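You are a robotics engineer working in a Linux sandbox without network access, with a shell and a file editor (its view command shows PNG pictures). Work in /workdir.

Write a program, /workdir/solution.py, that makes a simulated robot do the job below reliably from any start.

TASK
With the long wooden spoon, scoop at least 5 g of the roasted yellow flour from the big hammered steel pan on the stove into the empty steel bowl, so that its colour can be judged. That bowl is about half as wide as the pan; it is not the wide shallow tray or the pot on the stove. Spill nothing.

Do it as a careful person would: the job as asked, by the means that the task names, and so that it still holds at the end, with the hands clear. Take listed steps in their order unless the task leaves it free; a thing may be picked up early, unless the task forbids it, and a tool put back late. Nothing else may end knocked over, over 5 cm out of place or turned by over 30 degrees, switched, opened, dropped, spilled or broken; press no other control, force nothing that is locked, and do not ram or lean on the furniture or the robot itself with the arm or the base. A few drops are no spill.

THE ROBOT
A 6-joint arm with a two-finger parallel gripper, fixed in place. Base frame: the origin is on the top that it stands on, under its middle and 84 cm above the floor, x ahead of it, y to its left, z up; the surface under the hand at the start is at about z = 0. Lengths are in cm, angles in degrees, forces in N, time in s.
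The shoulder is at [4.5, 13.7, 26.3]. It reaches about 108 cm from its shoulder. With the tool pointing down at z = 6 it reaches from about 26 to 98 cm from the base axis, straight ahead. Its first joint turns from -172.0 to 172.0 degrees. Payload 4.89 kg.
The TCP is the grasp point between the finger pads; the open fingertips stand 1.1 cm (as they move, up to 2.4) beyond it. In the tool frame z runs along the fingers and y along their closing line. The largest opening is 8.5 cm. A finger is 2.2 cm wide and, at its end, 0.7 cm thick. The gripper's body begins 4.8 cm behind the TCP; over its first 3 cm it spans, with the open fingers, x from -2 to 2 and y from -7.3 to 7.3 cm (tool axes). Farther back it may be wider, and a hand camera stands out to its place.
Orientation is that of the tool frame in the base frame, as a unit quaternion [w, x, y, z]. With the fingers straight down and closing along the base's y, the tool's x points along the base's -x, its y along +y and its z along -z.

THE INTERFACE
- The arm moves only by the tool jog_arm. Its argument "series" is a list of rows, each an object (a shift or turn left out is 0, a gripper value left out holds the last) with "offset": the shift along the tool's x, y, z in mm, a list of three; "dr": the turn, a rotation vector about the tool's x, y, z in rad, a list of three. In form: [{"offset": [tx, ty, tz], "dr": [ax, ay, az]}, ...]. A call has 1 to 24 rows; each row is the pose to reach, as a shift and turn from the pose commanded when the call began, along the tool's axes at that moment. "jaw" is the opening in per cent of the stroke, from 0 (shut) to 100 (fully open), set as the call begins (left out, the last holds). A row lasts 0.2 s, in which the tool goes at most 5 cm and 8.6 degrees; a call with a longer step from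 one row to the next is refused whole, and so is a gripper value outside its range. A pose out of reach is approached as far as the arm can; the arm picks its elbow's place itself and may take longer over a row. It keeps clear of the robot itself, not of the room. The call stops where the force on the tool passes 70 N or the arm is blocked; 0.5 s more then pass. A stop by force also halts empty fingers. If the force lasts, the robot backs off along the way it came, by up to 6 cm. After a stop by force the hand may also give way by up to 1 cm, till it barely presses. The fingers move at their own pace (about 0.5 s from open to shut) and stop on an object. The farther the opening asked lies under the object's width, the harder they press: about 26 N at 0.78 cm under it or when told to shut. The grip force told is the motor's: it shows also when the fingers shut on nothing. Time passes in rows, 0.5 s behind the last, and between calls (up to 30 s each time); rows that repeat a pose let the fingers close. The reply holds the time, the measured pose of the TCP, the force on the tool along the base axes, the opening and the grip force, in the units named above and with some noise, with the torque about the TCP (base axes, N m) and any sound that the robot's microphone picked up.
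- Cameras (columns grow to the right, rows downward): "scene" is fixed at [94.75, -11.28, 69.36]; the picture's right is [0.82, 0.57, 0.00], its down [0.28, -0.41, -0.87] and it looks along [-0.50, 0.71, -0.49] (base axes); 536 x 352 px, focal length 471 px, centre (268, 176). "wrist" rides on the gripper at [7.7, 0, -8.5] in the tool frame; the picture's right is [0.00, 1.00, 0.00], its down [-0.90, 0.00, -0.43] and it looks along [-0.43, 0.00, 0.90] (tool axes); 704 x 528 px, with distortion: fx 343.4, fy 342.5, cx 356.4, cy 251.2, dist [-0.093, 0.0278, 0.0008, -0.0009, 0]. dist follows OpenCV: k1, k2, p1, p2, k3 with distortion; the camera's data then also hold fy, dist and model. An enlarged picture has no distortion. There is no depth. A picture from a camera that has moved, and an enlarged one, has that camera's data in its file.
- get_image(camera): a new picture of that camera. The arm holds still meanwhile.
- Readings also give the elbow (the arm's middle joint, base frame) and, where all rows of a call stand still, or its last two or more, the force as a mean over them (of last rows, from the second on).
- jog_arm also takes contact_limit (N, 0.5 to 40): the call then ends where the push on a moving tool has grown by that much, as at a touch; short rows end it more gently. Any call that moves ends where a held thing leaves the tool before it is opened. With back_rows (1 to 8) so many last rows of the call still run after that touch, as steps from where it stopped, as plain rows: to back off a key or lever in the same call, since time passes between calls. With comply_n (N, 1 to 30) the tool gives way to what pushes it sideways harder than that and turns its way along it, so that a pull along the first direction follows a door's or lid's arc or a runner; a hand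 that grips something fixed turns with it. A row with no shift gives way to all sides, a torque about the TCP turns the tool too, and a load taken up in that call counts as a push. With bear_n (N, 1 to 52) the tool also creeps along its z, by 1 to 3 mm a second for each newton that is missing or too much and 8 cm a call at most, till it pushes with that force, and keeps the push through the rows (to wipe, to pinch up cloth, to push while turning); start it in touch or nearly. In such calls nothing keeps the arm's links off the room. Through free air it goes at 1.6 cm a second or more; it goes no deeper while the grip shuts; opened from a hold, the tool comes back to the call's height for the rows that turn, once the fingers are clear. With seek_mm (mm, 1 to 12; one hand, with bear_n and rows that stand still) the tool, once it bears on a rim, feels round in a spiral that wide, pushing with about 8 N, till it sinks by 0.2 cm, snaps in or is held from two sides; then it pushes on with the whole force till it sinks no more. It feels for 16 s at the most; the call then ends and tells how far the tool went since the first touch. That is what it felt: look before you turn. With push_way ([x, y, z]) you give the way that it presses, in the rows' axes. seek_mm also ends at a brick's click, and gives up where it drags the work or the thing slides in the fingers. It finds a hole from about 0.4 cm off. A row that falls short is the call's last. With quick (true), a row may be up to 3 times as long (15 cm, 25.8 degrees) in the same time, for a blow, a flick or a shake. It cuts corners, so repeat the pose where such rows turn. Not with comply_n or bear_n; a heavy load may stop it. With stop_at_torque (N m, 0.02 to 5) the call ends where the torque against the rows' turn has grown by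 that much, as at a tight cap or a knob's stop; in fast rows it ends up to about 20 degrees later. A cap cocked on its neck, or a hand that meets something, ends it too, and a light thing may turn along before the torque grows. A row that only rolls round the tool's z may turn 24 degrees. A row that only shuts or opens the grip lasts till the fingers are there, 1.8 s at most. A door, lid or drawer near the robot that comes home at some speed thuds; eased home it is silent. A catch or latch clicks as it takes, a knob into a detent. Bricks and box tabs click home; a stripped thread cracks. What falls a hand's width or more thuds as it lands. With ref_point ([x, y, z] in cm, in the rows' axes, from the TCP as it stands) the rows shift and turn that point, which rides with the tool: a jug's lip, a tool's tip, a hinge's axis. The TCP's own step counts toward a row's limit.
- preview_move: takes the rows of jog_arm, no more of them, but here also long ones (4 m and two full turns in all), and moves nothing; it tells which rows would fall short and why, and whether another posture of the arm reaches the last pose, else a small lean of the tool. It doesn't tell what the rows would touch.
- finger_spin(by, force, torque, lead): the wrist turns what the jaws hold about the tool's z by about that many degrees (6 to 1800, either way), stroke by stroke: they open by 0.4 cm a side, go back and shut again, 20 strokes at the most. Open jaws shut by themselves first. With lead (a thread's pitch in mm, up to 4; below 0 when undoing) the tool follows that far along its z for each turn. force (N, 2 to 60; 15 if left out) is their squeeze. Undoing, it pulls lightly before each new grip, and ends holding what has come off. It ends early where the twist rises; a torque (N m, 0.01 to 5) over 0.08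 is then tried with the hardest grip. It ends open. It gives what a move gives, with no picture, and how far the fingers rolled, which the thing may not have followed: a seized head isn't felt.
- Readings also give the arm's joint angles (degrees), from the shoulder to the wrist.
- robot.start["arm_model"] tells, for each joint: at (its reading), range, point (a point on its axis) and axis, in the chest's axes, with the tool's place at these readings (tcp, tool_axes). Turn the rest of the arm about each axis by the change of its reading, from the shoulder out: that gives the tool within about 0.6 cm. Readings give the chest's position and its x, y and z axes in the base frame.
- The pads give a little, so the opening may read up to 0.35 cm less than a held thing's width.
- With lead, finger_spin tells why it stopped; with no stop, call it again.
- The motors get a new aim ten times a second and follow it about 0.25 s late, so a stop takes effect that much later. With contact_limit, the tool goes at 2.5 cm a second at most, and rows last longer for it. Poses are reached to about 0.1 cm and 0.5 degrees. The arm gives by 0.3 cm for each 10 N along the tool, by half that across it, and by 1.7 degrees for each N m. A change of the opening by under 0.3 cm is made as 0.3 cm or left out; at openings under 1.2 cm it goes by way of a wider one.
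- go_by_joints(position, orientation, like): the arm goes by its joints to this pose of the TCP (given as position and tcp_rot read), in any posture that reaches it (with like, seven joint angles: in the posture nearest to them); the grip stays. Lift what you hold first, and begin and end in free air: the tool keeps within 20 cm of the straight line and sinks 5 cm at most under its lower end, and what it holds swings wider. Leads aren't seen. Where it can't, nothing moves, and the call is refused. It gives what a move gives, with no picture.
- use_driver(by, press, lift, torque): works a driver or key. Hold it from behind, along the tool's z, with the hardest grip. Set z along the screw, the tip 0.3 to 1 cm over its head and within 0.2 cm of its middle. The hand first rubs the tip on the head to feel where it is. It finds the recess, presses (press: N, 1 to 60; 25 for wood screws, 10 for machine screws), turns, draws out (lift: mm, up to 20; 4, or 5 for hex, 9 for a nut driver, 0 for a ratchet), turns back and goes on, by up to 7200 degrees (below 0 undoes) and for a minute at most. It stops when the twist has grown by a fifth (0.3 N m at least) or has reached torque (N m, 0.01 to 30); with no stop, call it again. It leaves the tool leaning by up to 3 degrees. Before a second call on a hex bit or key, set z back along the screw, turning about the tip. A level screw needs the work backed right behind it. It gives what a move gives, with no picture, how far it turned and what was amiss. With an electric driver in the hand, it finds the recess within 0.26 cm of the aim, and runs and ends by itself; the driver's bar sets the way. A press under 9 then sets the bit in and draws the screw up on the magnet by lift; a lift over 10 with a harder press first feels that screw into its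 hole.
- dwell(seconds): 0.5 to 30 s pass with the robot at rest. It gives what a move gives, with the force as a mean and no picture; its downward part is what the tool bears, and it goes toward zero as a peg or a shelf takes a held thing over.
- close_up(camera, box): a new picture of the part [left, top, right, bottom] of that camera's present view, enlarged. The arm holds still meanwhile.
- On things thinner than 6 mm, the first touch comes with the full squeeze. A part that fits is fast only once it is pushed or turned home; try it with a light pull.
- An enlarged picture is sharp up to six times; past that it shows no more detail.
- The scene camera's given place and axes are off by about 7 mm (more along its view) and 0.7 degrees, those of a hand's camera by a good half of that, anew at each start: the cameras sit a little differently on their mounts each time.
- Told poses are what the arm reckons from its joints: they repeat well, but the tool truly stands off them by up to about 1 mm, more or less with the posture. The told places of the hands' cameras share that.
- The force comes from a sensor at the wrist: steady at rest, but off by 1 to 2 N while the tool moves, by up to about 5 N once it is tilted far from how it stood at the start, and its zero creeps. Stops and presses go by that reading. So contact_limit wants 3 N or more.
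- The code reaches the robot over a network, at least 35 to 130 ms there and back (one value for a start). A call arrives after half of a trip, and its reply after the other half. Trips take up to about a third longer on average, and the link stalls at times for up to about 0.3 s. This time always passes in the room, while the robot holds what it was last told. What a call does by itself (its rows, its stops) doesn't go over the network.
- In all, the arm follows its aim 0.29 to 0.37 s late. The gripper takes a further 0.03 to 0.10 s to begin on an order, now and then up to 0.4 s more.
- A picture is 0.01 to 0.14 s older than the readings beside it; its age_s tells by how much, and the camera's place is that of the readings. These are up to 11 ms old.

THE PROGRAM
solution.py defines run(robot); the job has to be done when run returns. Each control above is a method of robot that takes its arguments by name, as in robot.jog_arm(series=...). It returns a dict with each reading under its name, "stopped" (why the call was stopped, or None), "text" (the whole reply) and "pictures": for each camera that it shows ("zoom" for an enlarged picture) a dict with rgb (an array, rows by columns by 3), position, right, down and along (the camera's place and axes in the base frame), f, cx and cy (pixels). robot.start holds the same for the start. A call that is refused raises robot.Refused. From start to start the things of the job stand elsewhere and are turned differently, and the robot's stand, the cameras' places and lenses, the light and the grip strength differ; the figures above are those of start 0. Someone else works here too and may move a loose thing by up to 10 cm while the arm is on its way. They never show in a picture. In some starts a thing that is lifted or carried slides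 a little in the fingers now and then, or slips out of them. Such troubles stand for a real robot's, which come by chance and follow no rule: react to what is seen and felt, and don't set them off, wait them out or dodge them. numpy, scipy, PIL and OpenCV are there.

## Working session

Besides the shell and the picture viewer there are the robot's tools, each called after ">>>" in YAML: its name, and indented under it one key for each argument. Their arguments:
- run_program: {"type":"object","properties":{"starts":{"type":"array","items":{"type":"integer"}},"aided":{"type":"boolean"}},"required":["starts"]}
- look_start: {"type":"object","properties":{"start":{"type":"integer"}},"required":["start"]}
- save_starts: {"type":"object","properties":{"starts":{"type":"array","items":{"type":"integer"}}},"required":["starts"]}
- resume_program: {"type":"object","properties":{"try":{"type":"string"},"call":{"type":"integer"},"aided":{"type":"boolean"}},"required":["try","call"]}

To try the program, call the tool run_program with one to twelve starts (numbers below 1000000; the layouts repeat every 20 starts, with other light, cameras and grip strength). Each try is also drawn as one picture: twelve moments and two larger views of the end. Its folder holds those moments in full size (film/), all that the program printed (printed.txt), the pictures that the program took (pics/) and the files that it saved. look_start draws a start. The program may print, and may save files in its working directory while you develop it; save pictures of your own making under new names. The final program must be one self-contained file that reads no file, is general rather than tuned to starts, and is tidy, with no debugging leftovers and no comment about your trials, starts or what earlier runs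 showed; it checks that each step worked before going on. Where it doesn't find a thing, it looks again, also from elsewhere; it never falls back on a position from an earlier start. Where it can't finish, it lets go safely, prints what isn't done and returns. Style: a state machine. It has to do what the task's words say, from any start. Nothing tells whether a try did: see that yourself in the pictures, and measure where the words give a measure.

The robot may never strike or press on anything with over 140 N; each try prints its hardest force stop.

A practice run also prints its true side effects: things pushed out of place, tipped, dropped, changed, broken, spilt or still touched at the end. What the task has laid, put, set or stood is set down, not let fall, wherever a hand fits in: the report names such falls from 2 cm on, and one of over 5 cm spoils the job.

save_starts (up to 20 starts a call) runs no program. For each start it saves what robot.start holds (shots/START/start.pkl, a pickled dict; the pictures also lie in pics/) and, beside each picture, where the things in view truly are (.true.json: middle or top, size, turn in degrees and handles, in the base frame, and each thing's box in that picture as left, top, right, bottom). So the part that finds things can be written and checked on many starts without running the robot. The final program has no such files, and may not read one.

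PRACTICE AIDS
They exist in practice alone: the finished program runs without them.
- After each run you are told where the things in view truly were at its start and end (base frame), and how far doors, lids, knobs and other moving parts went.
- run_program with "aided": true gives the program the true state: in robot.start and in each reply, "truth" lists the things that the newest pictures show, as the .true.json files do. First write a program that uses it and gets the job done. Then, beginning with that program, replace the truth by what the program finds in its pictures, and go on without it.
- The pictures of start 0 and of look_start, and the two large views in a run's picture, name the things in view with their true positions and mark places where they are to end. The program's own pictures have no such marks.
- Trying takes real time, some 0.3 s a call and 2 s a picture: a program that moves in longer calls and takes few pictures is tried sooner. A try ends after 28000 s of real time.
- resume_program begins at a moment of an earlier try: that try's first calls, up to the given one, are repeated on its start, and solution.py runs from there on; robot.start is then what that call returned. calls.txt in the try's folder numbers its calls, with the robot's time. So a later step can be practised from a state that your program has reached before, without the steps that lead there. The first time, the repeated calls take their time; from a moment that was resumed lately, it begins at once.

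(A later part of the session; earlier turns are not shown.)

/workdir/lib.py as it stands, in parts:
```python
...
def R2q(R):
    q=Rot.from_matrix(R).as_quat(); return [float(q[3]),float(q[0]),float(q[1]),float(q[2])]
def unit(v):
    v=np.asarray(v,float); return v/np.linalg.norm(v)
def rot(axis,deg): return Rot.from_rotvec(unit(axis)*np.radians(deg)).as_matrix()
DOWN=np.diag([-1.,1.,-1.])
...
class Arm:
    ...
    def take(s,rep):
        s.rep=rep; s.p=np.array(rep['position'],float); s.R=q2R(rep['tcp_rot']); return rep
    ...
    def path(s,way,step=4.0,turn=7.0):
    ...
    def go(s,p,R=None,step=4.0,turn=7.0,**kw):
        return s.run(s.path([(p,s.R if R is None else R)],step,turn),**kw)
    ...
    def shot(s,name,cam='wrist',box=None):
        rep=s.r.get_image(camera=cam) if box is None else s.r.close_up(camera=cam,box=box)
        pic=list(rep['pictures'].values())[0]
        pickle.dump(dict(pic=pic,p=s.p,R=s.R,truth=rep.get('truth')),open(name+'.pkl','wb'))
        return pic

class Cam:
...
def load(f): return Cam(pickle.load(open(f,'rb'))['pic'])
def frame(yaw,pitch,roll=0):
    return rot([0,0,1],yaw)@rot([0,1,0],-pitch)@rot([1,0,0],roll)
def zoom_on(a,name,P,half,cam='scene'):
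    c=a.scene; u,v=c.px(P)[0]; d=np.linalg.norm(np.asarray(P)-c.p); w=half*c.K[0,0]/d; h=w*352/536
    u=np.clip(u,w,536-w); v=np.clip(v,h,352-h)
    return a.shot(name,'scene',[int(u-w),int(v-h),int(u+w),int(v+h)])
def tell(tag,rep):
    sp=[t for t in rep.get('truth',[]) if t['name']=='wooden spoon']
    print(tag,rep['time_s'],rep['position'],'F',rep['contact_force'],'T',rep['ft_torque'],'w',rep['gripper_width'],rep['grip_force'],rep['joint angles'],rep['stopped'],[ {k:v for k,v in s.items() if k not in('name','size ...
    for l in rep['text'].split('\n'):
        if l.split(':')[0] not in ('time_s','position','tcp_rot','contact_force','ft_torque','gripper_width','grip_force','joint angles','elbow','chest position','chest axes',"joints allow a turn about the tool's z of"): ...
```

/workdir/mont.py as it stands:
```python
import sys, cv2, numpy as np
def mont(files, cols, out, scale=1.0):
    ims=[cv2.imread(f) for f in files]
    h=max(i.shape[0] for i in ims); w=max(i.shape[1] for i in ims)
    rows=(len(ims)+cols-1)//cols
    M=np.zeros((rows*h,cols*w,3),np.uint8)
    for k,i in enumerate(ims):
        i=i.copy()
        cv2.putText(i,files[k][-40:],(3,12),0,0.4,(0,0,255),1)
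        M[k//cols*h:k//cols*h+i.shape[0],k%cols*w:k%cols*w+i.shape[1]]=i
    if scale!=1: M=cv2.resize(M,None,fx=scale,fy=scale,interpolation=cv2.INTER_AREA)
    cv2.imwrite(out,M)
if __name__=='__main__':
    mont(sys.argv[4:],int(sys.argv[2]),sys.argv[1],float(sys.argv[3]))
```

View /workdir/v/a.png

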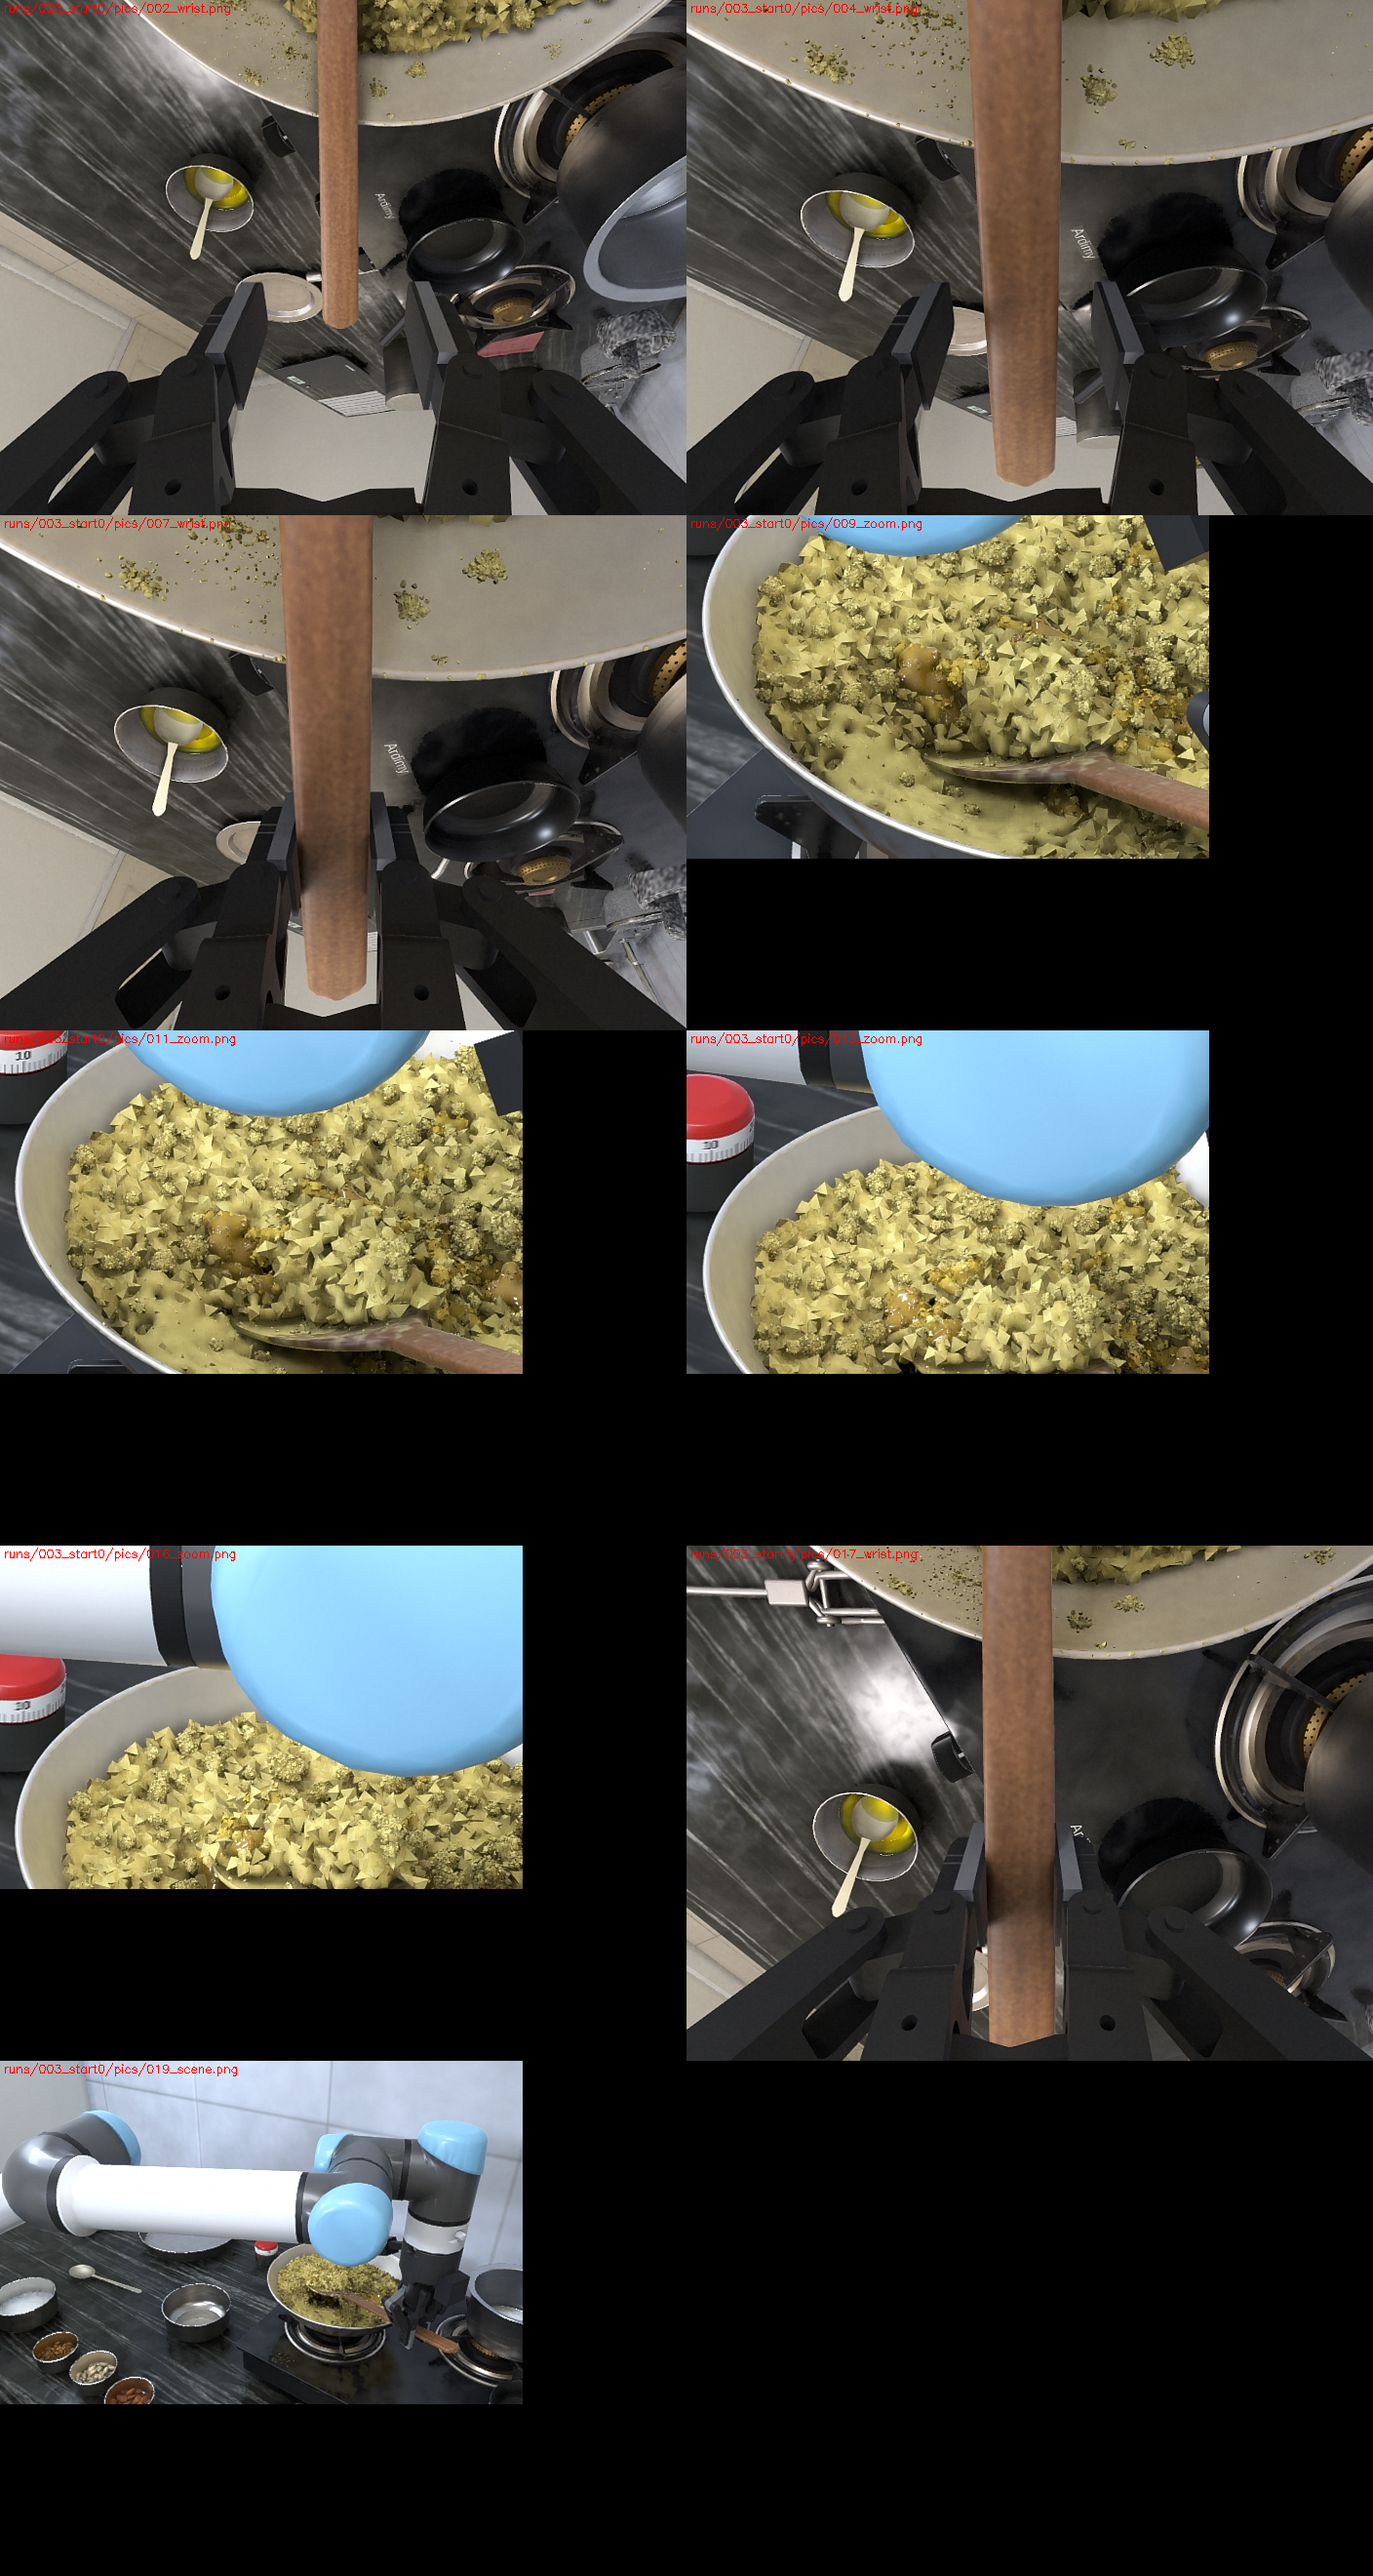

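View /workdir/runs/003_start0/film.png

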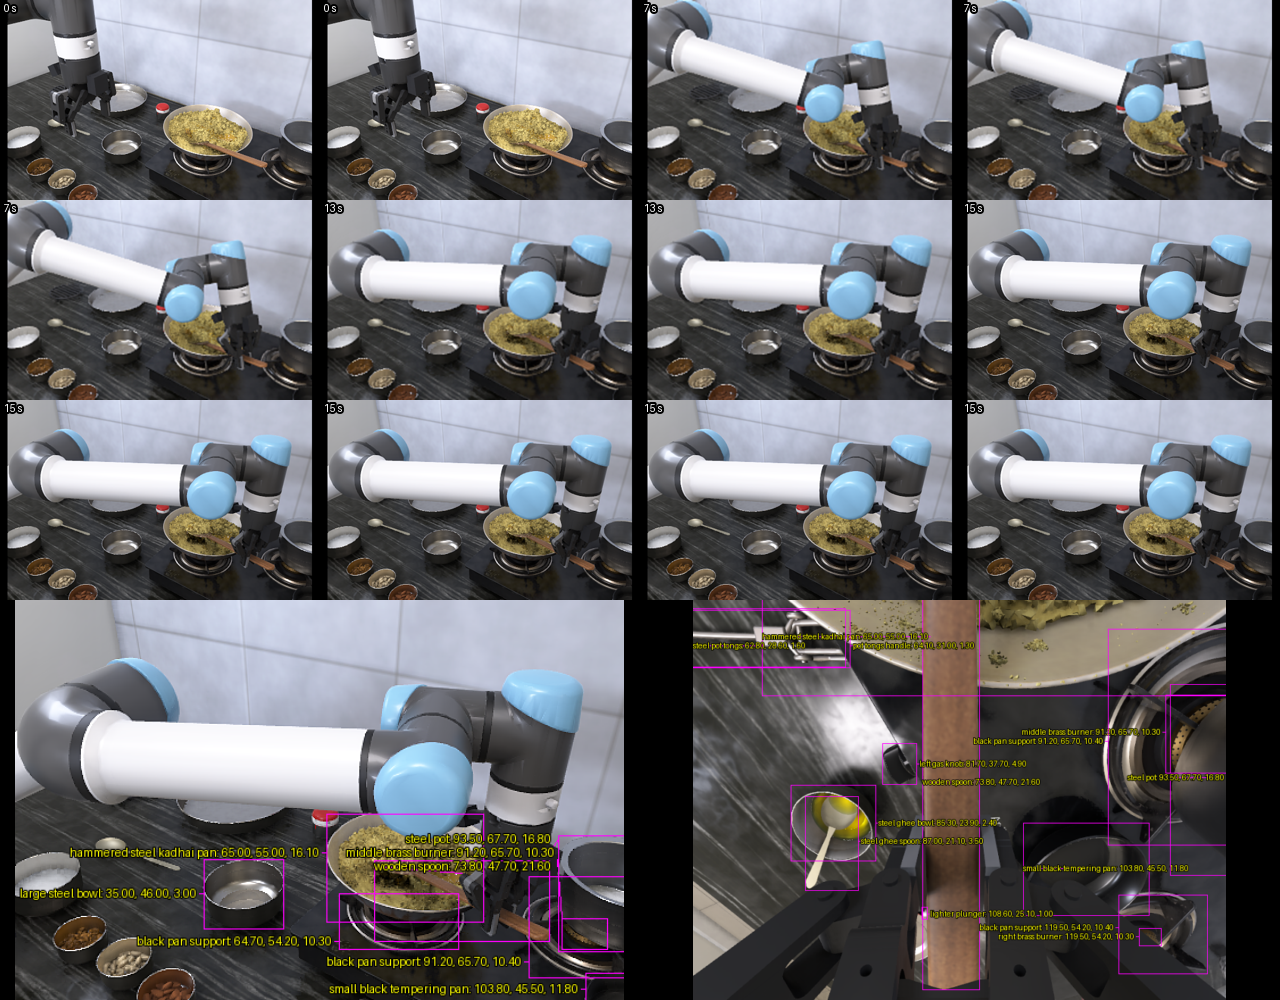

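```bash
cd /workdir; cat >> lib.py <<'E'
class Kin:
    def __init__(s,start):
        m=start['arm_model']; s.idx=[i for i,ax in enumerate(m['axis']) if np.linalg.norm(ax)>0.5]
        C=np.array(start['chest position'],float)
        s.q0=np.array(m['at'])[s.idx]; s.rng=np.array(m['range'])[s.idx]
        s.pt=np.array(m['point'])[s.idx]+C; s.ax=np.array([unit(m['axis'][i]) for i in s.idx])
        s.tcp=np.array(m['tcp'])+C; s.Rt=np.array(m['tool_axes']).T
    def fk(s,q):
        R=np.eye(3); t=np.zeros(3); P=[];A=[]
        for k in range(6):
            P.append(R@s.pt[k]+t); A.append(R@s.ax[k])
            Rk=Rot.from_rotvec(s.ax[k]*np.radians(q[k]-s.q0[k])).as_matrix()
            t=t+R@(s.pt[k]-Rk@s.pt[k]); R=R@Rk
        return R@s.tcp+t,R@s.Rt,np.array(P),np.array(A)
    def ik(s,p,R,q):
        q=np.array(q,float)
        for _ in range(60):
            pt,Rt,P,A=s.fk(q)
            e=np.r_[p-pt,30*Rot.from_matrix(R@Rt.T).as_rotvec()]
            if np.linalg.norm(e)<0.02: return q,True
            J=np.r_[np.cross(A,pt-P).T,30*A.T]
            dq=np.degrees(J.T@np.linalg.solve(J@J.T+0.5*np.eye(6),e))
            q=q+dq*min(1,15/np.abs(dq).max())
        return q,False
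E
cat > t.py <<'E'
from lib import *
np.set_printoptions(precision=1,suppress=True,linewidth=200)
for st in (0,1):
    d=pickle.load(open(f'shots/{st}/start.pkl','rb')); K=Kin(d); a=Arm(type('R',(),dict(start=d)))
    dx=np.array([0 if st==0 else -10,0,0])
    c=np.array([72.8,48.3,18.8])+dx; S=frame(-26,22); G=np.array([[1,0,0],[0,0,1],[0,-1,0]])
    def pose(h,yaw,pitch,roll=0):
        S=frame(yaw,pitch,roll); return np.asarray(h)+S[:,0]*20.5,S@G
    head=c-12*S[:,0]
    p,R=pose(head,-26,22); print(R.round(2))
    way=[(np.array([58,25,36.]),rot([0,0,1],154)@DOWN),(p-R[:,2]*10+[0,0,6],R),(p,R),pose(head+[0,0,12],-26,0),pose(dx+[35,46,25],-40,0),pose(dx+[35,46,14],-40,10),pose(dx+[35,46,8],-40,60),pose(dx+[25,46,8],-40,60)]
    q=K.q0
    for w in way:
        for p,R in a.path([w]):
            q,ok=K.ik(p,R,q)
            if not ok: print('fail',p)
        a.p,a.R=w; print(a.p,q,K.fk(q)[2][2:].ravel())
E
python3 t.py
```

```text
[[ 0.8  0.3  0.4]
 [-0.4 -0.2  0.9]
 [ 0.4 -0.9  0. ]]
[58. 25. 36.] [  12.2   10.4   91.2  101.6   90.  -141.8] [13.4  2.3 68.1 50.9 10.5 60.2 48.2 22.9 60.2 58.  25.  50.2]
[75.5 35.9 28. ] [   0.7   57.    86.4  233.4   26.7 -112. ] [41.6  1.1 49.4 65.   1.4 18.  64.9 14.1 18.  69.3 23.1 28. ]
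[79.9 44.8 22. ] [   8.6   69.5   68.6  228.1   34.6 -112. ] [45.3  6.6 41.2 71.2 10.5 12.  69.3 23.1 12.  73.6 32.1 22. ]
[81.2 44.2 26.3] [  7.8  66.1  67.9 224.   33.8 -90. ] [44.4  6.  43.5 72.3  9.8 16.3 70.6 22.4 16.3 75.  31.4 26.3]
[50.7 32.8 25. ] [  1.7  49.1 134.7 273.8  41.7 -90. ] [38.1  1.7 54.1 35.5  1.6 15.  35.1 14.3 15.  41.6 21.9 25. ]
[50.5 33.  17.6] [   2.1   62.6  129.7  282.3   42.1 -100. ] [43.7  2.1 45.9 35.4  1.8  7.6 34.9 14.5  7.6 41.3 22.1 17.6]
[42.9 39.4 25.8] [  17.7   48.2  139.2  277.5   57.7 -150. ] [36.  10.3 54.6 31.1  8.8 15.7 27.3 20.9 15.7 33.7 28.5 25.7]
[32.9 39.4 25.8] [  27.1   52.2  148.8  291.    67.1 -150. ] [35.6 16.  52.4 23.1  9.6 15.7 17.3 20.9 15.7 23.7 28.5 25.7]
[[ 0.8  0.3  0.4]
 [-0.4 -0.2  0.9]
 [ 0.4 -0.9  0. ]]
[58. 25. 36.] [  12.3   10.5   91.1  101.6   90.  -141.7] [13.4  2.3 68.1 50.9 10.5 60.2 48.2 22.9 60.2 58.  25.  50.2]
[65.5 35.9 28. ] [   0.8   50.1  105.   245.1   26.8 -112. ] [38.6  1.2 53.6 55.1  1.4 18.  54.9 14.1 18.  59.3 23.1 28. ]
[69.9 44.8 22. ] [  10.1   61.9   89.1  241.    36.1 -112. ] [42.8  7.3 46.3 61.5 10.6 12.  59.3 23.1 12.  63.7 32.1 22. ]
[71.2 44.2 26.3] [  9.2  57.6  88.9 236.6  35.2 -90. ] [41.3  6.4 49.  62.6  9.9 16.3 60.6 22.4 16.3 65.  31.4 26.3]
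[40.7 32.8 25. ] [  2.6  53.7 148.  291.7  42.6 -90. ] [40.2  2.3 51.5 25.7  1.6 15.  25.1 14.3 15.  31.6 21.9 25. ]
[40.5 33.  17.6] [   3.2   69.4  141.4  300.8   43.2 -100. ] [45.7  2.9 41.2 25.6  1.8  7.6 24.9 14.5  7.6 31.3 22.1 17.6]
[32.9 39.4 25.8] [  27.2   52.1  148.7  290.8   67.2 -150. ] [35.5 15.9 52.4 23.1  9.6 15.8 17.3 20.9 15.8 23.7 28.5 25.8]
[22.9 39.4 25.8] [  46.6   56.2  153.2  299.4   86.6 -150. ] [29.8 26.1 49.9 16.5 12.2 15.8  7.3 20.9 15.8 13.7 28.5 25.8]
```

```bash
cd /workdir; cat > t.py <<'E'
from lib import *
np.set_printoptions(precision=1,suppress=True,linewidth=200)
for st in (0,1):
    d=pickle.load(open(f'shots/{st}/start.pkl','rb')); K=Kin(d); a=Arm(type('R',(),dict(start=d)))
    dx=np.array([0 if st==0 else -10,0,0])
    c=np.array([72.8,48.3,18.8])+dx; S=frame(-26,22); G=np.array([[1,0,0],[0,0,1],[0,-1,0]])
    def pose(h,yaw,pitch,roll=0):
        S=frame(yaw,pitch,roll); return np.asarray(h)+S[:,0]*20.5,S@G
    head=c-12*S[:,0]
    p,R=pose(head,-26,22)
    way=[(p-R[:,2]*10+[0,0,6],R),(p,R),pose(head+[0,0,12],-26,0),pose(dx+[35,46,25],-40,0),pose(dx+[35,46,14],-40,10),pose(dx+[35,46,8],-40,60),pose(dx+[25,46,8],-40,60),pose(dx+[25,36,14],-40,0),pose(dx+[25,36,14],-26,0)]
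    a.p,a.R=way[0]
    q,ok=K.ik(*way[0],[0,35,90,35,-27,68]); print(q,ok)
    for w in way:
        for p,R in a.path([w]):
            q,ok=K.ik(p,R,q)
            if not ok: print('fail',p)
        a.p,a.R=w; print(a.p,q,K.fk(q)[2][2:].ravel())
E
python3 t.py
cat > ex3.py <<'E'
G=np.array([[1,0,0],[0,0,1],[0,-1,0]])
def run(robot):
    a=Arm(robot); a.scene=Cam(robot.start['pictures']['scene']); K=Kin(robot.start)
    t={t['name']:t for t in robot.start['truth']}
    c=np.array(t['wooden spoon']['centre']); S=frame(-26,22)
    def pose(h,yaw,pitch,roll=0):
        S=frame(yaw,pitch,roll); return np.asarray(h)+S[:,0]*20.5,S@G
    head=c-12*S[:,0]
    p,R=pose(head,-26,22)
    p0=p-R[:,2]*12+[0,0,14]
    q,ok=K.ik(p0,R,[0,35,90,35,-27,68]); print(q,ok)
    tell('flip',a.take(robot.go_by_joints(position=p0.tolist(),orientation=R2q(R),like=np.insert(q,2,0).tolist()))); a.shot('flip')
    tell('pre',a.go(p-R[:,2]*9,R,jaw=60)); a.shot('pre')
    tell('at',a.go(p,R,step=2)); a.shot('at')
    tell('shut',a.run([(a.p,a.R)]*4,jaw=0)); a.shot('shut')
    k=0
    for h,pitch in [(head+[0,0,1.5],20),(head+[0,0,4],14),(head+[0,0,8],5),(head+[0,0,10],0)]:
        p,R=pose(h,-26,pitch)
        tell('lift',a.go(p,R,step=0.6,turn=2)); zoom_on(a,f'l{k}',h,10); k+=1
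    a.shot('w'); tell('d',robot.dwell(seconds=1))
    a.shot('s','scene')
E
cat lib.py ex3.py > solution.py
```

```text
[  0.7  38.3  85.2  33.5 -26.7  68. ] True
[75.5 35.9 28. ] [  0.7  38.3  85.2  33.5 -26.7  68. ] [32.3  1.  59.6 65.   1.4 38.  64.9 14.1 38.  69.3 23.1 28. ]
[79.9 44.8 22. ] [  8.6  50.9  71.7  32.6 -34.5  68. ] [38.5  5.6 53.1 71.2 10.5 32.  69.3 23.1 32.  73.6 32.1 22. ]
[81.2 44.2 26.3] [  7.8  49.1  67.9  27.  -33.8  90. ] [37.7  5.1 54.1 72.3  9.8 36.3 70.6 22.4 36.3 75.  31.4 26.3]
[50.7 32.8 25. ] [  1.7  11.3 135.9  57.3 -41.7  90. ] [14.3  1.  68.  35.5  1.6 35.  35.1 14.3 35.  41.6 21.9 25. ]
[50.5 33.  17.6] [  2.1  24.5 138.   72.6 -42.1  80. ] [23.6  1.4 65.  35.4  1.8 27.6 34.9 14.5 27.6 41.3 22.1 17.6]
[42.9 39.4 25.8] [ 17.7   6.8 139.8  56.7 -57.7  30. ] [10.6  2.2 68.5 31.1  8.8 35.7 27.3 20.9 35.7 33.7 28.5 25.7]
[32.9 39.4 25.8] [ 27.1  -2.1 149.5  57.4 -67.1  30. ] [ 4.3 -0.1 68.8 23.1  9.6 35.7 17.3 20.9 35.7 23.7 28.5 25.7]
[40.7 22.8 14. ] [-30.6  32.  160.1 102.1  -9.4  90. ] [ 25.8 -10.8  62.3  18.7  -6.7  24.   25.1   4.3  24.   31.6  11.9  14. ]
[43.4 27.  14. ] [-18.3  30.  146.3  86.2  -7.7  90. ] [26.4 -6.  63.1 28.8 -6.8 24.  32.8  5.3 24.  37.2 14.2 14. ]
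[  0.8  27.6 103.8  41.5 -26.8  68. ] True
[65.5 35.9 28. ] [  0.8  27.6 103.8  41.5 -26.8  68. ] [25.7  1.  63.9 55.1  1.4 38.  54.9 14.1 38.  59.3 23.1 28. ]
[69.9 44.8 22. ] [ 10.1  40.6  92.   42.7 -36.1  68. ] [33.1  5.5 58.5 61.5 10.6 32.  59.3 23.1 32.  63.7 32.1 22. ]
[71.2 44.2 26.3] [  9.2  37.9  88.9  36.8 -35.2  90. ] [31.7  4.9 59.8 62.6  9.9 36.3 60.6 22.4 36.3 65.  31.4 26.3]
[40.7 32.8 25. ] [  2.6  -0.1 149.7  59.5 -42.6  90. ] [ 5.9  0.7 68.8 25.7  1.6 35.  25.1 14.3 35.  31.6 21.9 25. ]
[40.5 33.  17.6] [  3.2  19.4 152.4  81.8 -43.2  80. ] [20.1  1.5 66.4 25.6  1.8 27.6 24.9 14.5 27.6 31.3 22.1 17.6]
[32.9 39.4 25.8] [ 27.2  -2.1 149.4  57.3 -67.2  30. ] [ 4.3 -0.1 68.8 23.1  9.6 35.7 17.3 20.9 35.8 23.7 28.5 25.8]
[22.9 39.4 25.8] [ 46.6  -7.6 154.   56.4 -86.6  30. ] [ 1.6 -3.6 68.4 16.5 12.2 35.7  7.3 20.9 35.8 13.7 28.5 25.8]
fail [27.2 30.2 19.2]
fail [28.1 28.4 17.9]
fail [29.  26.5 16.6]
fail [29.8 24.7 15.3]
fail [30.7 22.8 14. ]
[30.7 22.8 14. ] [ -43.7 -154.5  180.   -36.7    3.4  117.8] [ -6.8  13.2 -12.1   5.5   1.5  23.3  14.2  10.7  23.3  24.1  15.   14.2]
[33.4 27.  14. ] [ -32.1 -192.9  195.8  -87.1    6.1   89.9] [ 14.4  -4.4 -15.2  16.1  -5.5  24.   22.8   5.3  24.   27.2  14.3  14. ]
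```

>>> run_program:
  starts: [5]
  aided: true

```text
start 5: the program ran to its end; ended at 16 s after 19 calls; force stops 0; side effects: spilled 45 ml or g; wooden spoon is still touched; something was spilt; picture: runs/004_start5/film.png
truly, at the start (base frame, cm): wooden spoon middle [72.8, 48.3, 18.8], turned -26.0 degrees; hammered steel kadhai pan middle [65.0, 55.0, 16.1], turned 0.0 degrees; large steel bowl middle [35.0, 46.0, 3.0], turned 0.0 degrees; steel almond bowl middle [41.5, 21.5, 2.0], turned 0.0 degrees; steel cashew bowl middle [30.5, 22.0, 2.0], turned 0.0 degrees; steel raisin bowl middle [19.5, 21.0, 2.0], turned 0.0 degrees
truly, at the end (base frame, cm): wooden spoon middle [73.6, 48.0, 24.1], turned -26.0 degrees; hammered steel kadhai pan middle [65.0, 55.0, 16.1], turned 0.0 degrees; large steel bowl middle [35.0, 46.0, 3.0], turned 0.0 degrees; middle gas knob middle [92.6, 37.7, 4.9], turned to -0.0 degrees (shut 0.0, open 180.0); black pan support middle [64.7, 54.2, 10.3], turned 36.0 degrees; small black tempering pan middle [103.8, 45.5, 11.8], turned -52.0 degrees; middle brass burner middle [91.2, 65.7, 10.3], turned 0.0 degrees; black pan support middle [91.2, 65.7, 10.4], turned 40.0 degrees; steel pot middle [93.5, 67.7, 16.8], turned 0.0 degrees; steel ghee bowl middle [85.3, 23.9, 2.4], turned 0.0 degrees; steel ghee spoon middle [87.0, 21.1, 3.5], turned -50.0 degrees; steel pot tongs middle [62.8, 28.6, 1.6], turned -119.0 degrees; pot tongs handle middle [64.1, 31.0, 1.3], turned to -6.0 degrees (shut -6.0, open 35.0); right brass burner middle [119.5, 54.2, 10.3], turned 0.0 degrees; black pan support middle [119.5, 54.2, 10.4], turned 48.0 degrees
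truly, parts that move: left gas knob turns from 0 (shut) to 180 (open) degrees: -0 at the start, -0 to -0 on the way, -0 at the end; middle gas knob turns from 0 (shut) to 180 (open) degrees: -0 at the start, -0 to -0 on the way, -0 at the end; pot tongs handle turns from -6 (shut) to 35 (open) degrees: -6 at the start, -6 to -6 on the way, -6 at the end; right gas knob turns from 0 (shut) to 180 (open) degrees: -0 at the start, -0 to -0 on the way, -0 at the end; lighter plunger slides from 0 (shut) to 14 (open) mm: -0 at the start, -0 to -0 on the way, -0 at the end
[ -1.11723006  31.54529753  83.42380011  24.98833452 -24.88797369
  68.00910839] True
flip 3.1 [74.63, 34.07, 36.0] F [0.8, -2.3, 1.1] T [-0.11, 0.16, 0.32] w 8.53 0.0 [-1.1, 31.5, 0.0, 83.6, 25.5, -25.0, 68.3] None [{'centre': [72.8, 48.3, 18.8], 'yaw': -26.0, 'tilt': 22, 'foot_top_z': [11.8, 25.8]}]
pre 4.7 [75.94, 36.71, 21.92] F [1.3, -1.9, 0.9] T [-0.08, 0.14, 0.36] w 5.12 0.1 [1.5, 43.9, 0.0, 85.6, 39.4, -27.5, 67.9] None [{'centre': [72.8, 48.3, 18.8], 'yaw': -26.0, 'tilt': 22, 'foot_top_z': [11.8, 25.8]}]
at 6.4 [79.86, 44.84, 22.02] F [0.9, -2.5, 1.0] T [-0.09, 0.16, 0.35] w 5.12 0.1 [8.6, 50.9, 0.0, 71.6, 32.0, -34.5, 67.8] None [{'centre': [72.8, 48.3, 18.8], 'yaw': -26.0, 'tilt': 22, 'foot_top_z': [11.8, 25.8]}]
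shut 8.3 [79.8, 44.87, 22.18] F [-0.6, -1.9, 4.9] T [-0.04, 0.25, 0.37] w 0.68 29.8 [8.6, 50.7, 0.0, 71.6, 31.8, -34.6, 67.8] None [{'centre': [72.8, 48.4, 18.8], 'yaw': -26.0, 'tilt': 22, 'foot_top_z': [12.1, 25.6]}]
    >> mean force: [0.12, -2.08, 3.9]
lift 9.7 [80.2, 44.72, 22.69] F [1.3, -2.6, -0.4] T [-0.16, -0.04, 0.38] w 0.68 29.4 [8.4, 50.7, 0.0, 70.9, 31.9, -34.3, 70.2] None [{'centre': [73.1, 48.3, 19.5], 'yaw': -26.0, 'tilt': 20, 'foot_top_z': [13.2, 25.9]}]
lift 11.2 [80.66, 44.38, 23.23] F [1.0, -2.4, -0.4] T [-0.11, 0.01, 0.33] w 0.68 29.4 [8.1, 50.5, 0.0, 70.4, 31.2, -34.4, 76.0] None [{'centre': [73.3, 48.1, 20.9], 'yaw': -26.0, 'tilt': 15, 'foot_top_z': [16.1, 25.7]}]
lift 12.9 [81.16, 44.26, 24.06] F [1.0, -2.2, -0.4] T [-0.1, 0.0, 0.33] w 0.68 29.4 [7.9, 50.6, 0.0, 68.5, 28.9, -33.9, 85.1] None [{'centre': [73.5, 48.1, 23.1], 'yaw': -26.0, 'tilt': 5, 'foot_top_z': [21.0, 25.2]}]
lift 14.3 [81.21, 44.22, 24.35] F [0.7, -2.1, -0.5] T [-0.07, 0.03, 0.3] w 0.68 29.5 [7.9, 50.5, 0.0, 68.5, 29.2, -33.8, 90.1] None [{'centre': [73.6, 48.0, 24.1], 'yaw': -26.0, 'tilt': 0, 'foot_top_z': [23.4, 24.8]}]
d 15.9 [81.21, 44.23, 24.32] F [0.9, -2.3, -0.4] T [-0.09, 0.05, 0.33] w 0.68 29.7 [7.9, 50.5, 0.0, 68.5, 29.2, -33.8, 90.0] None [{'centre': [73.6, 48.0, 24.1], 'yaw': -26.0, 'tilt': 0, 'foot_top_z': [23.4, 24.8]}]
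    >> mean force: [0.9, -2.28, -0.37]
```

```bash
cd /workdir; R=runs/004_start5; python3 mont.py v/a.png 3 0.8 $(ls $R/pics/*.png | tail -n +3 | grep wrist);python3 mont.py v/b.png 2 1.4 $(ls $R/pics/*.png | tail -n +3 | grep -v wrist)
```

```text
(no output)
```

View /workdir/v/a.png

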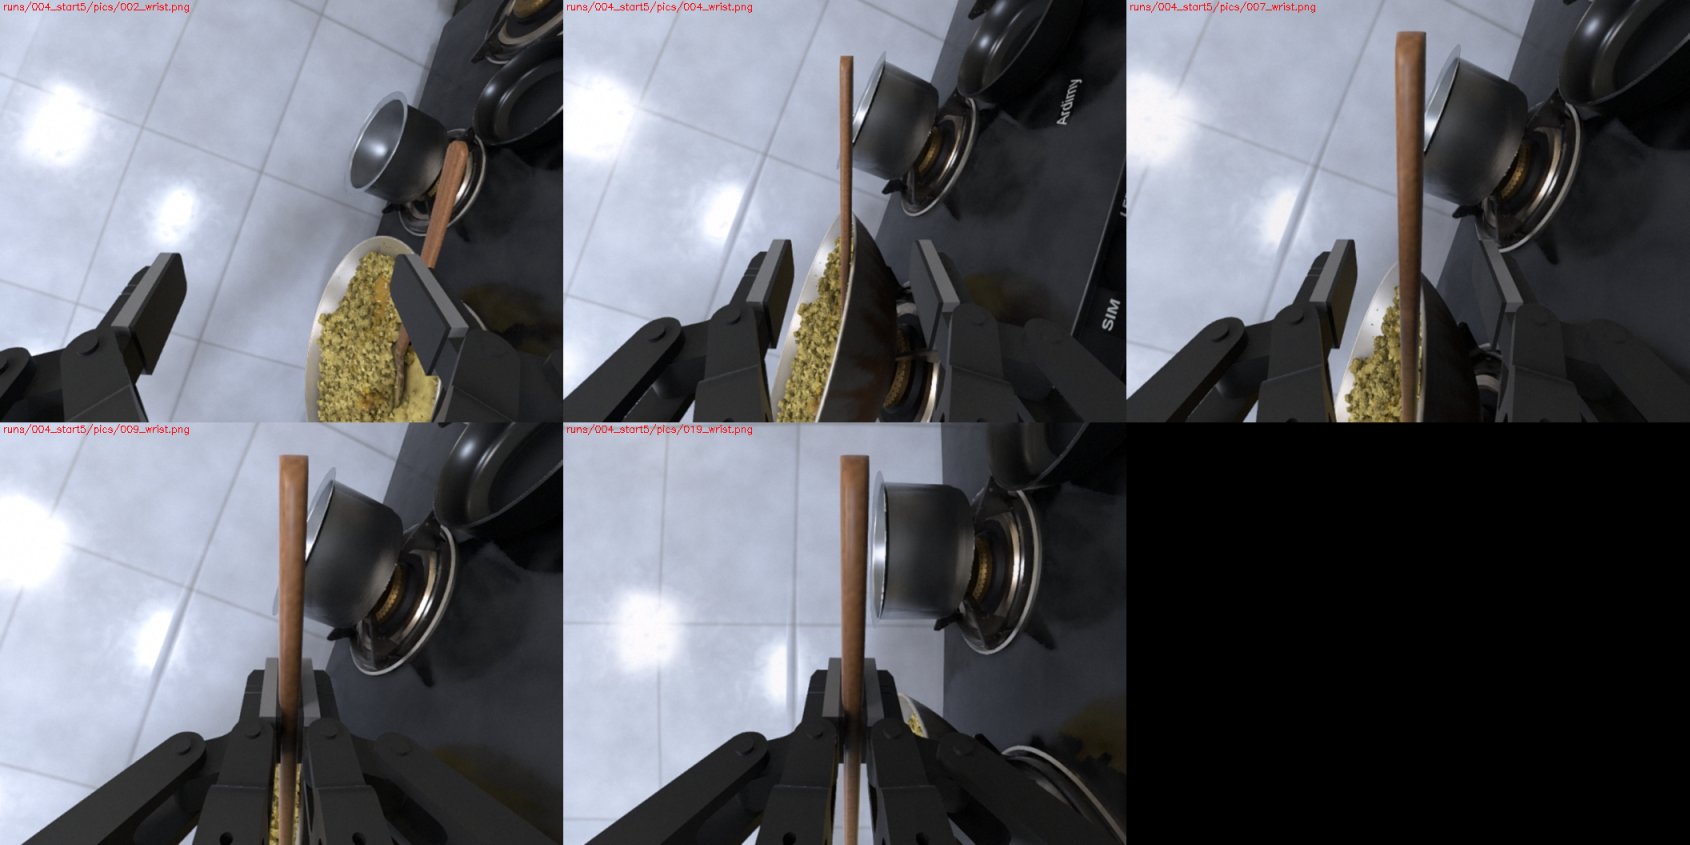

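View /workdir/v/b.png

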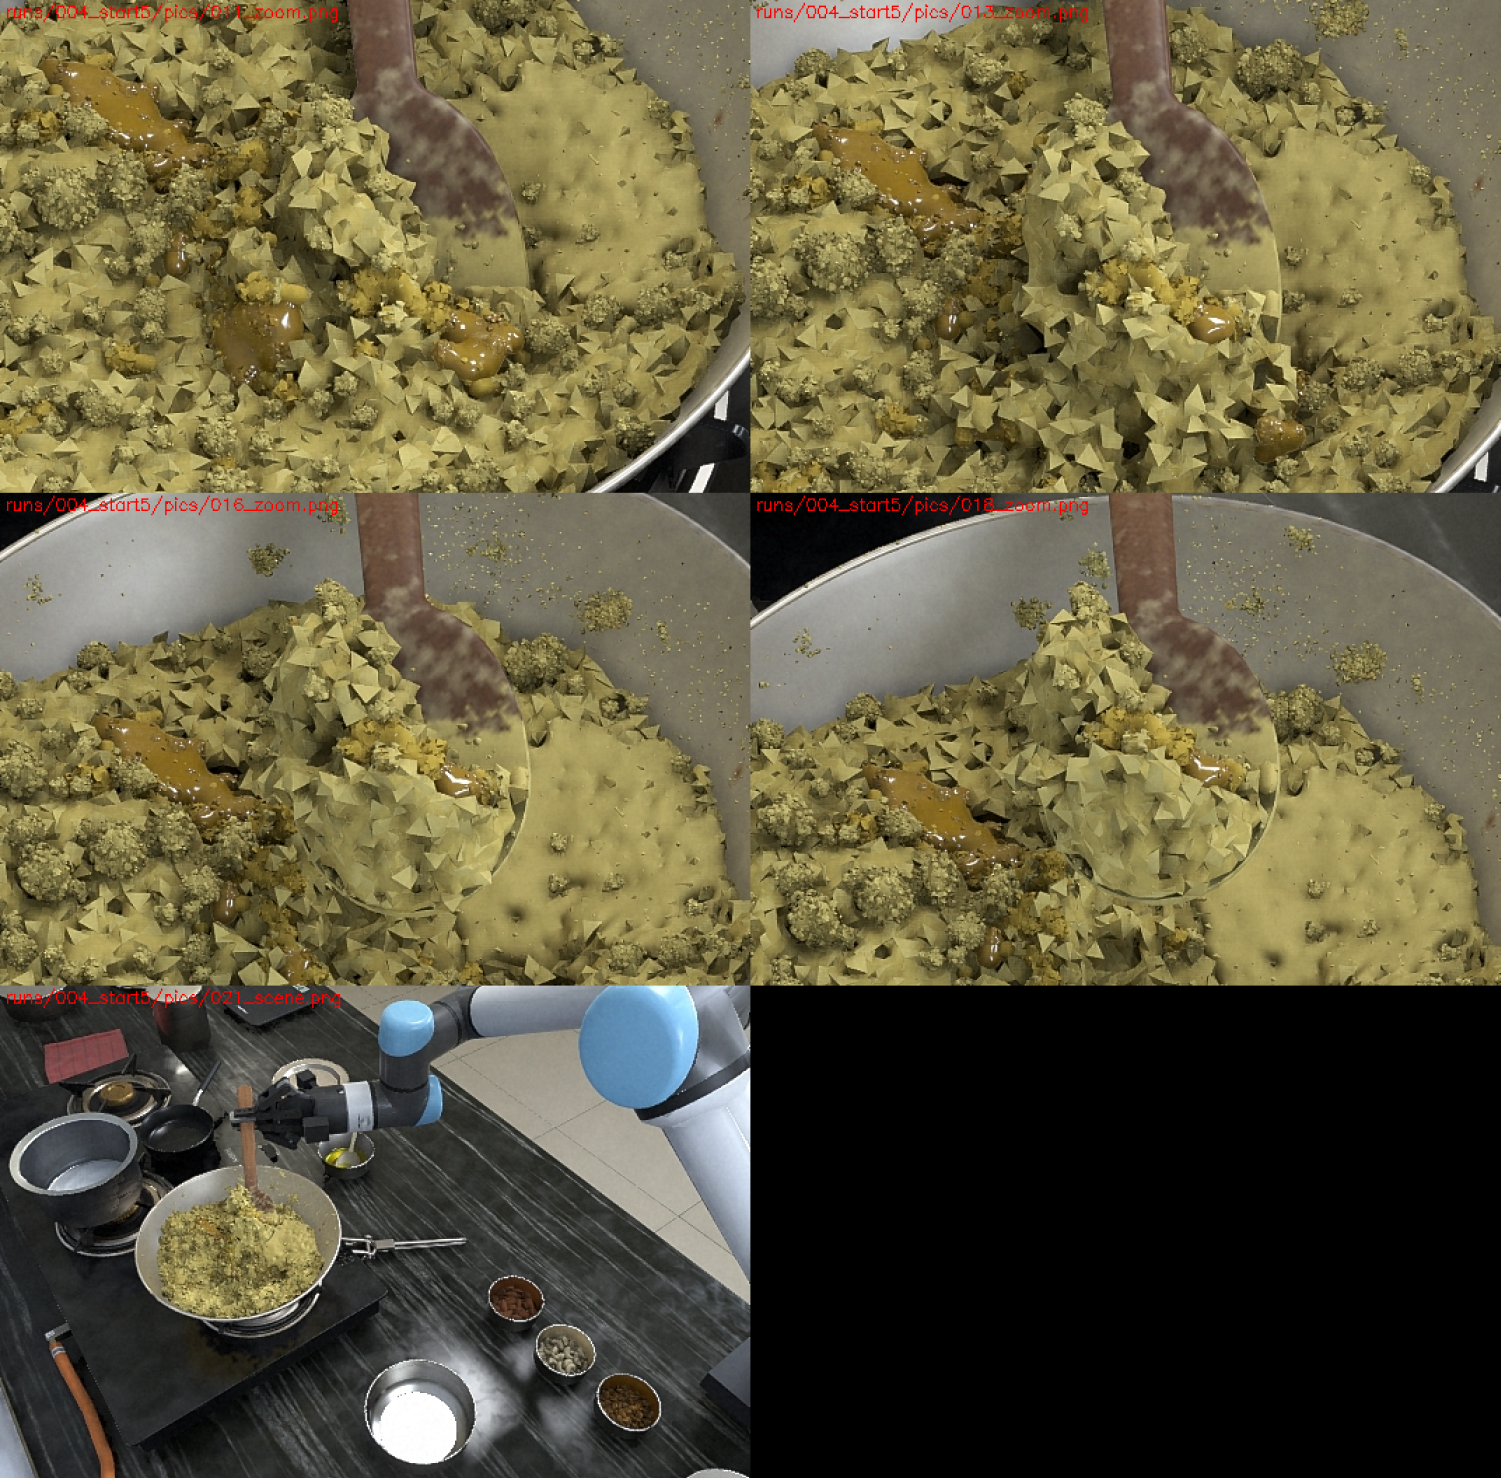

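```bash
cd /workdir; cat runs/004_start5/calls.txt | tail -5; cat > ex4.py <<'E'
G=np.array([[1,0,0],[0,0,1],[0,-1,0]])
def run(robot):
    a=Arm(robot); a.scene=Cam(robot.get_image(camera='scene')['pictures']['scene'])
    def pose(h,yaw,pitch,roll=0):
        S=frame(yaw,pitch,roll); return np.asarray(h)+S[:,0]*20.5,S@G
    def goh(tag,h,yaw,pitch,roll=0,step=1.0,turn=2.0,shot=True):
        tell(tag,a.go(*pose(h,yaw,pitch,roll),step=step,turn=turn))
        if shot: zoom_on(a,tag,h,11)
    goh('c0',[50,50,25],-30,0)
    goh('c1',[35,46,25],-40,0)
    goh('c2',[35,46,10],-40,0)
    for pitch,z in ((15,8),(30,7.5),(40,7),(50,7),(60,7),(70,7)):
        goh(f'p{pitch}',[35.5,45.5,z],-40,pitch)
    goh('up',[35,46,14],-40,60,shot=False)
    goh('up2',[35,46,14],-40,0,turn=5)
    goh('up3',[50,50,26],-30,0,step=3,shot=False)
    zoom_on(a,'bowl',[35,46,2],9)
    a.shot('s','scene')
E
cat lib.py ex4.py > solution.py
```

```text
15 14.3 s jog_arm
16 14.3 s close_up
17 14.3 s get_image
18 15.9 s dwell
19 15.9 s get_image
```

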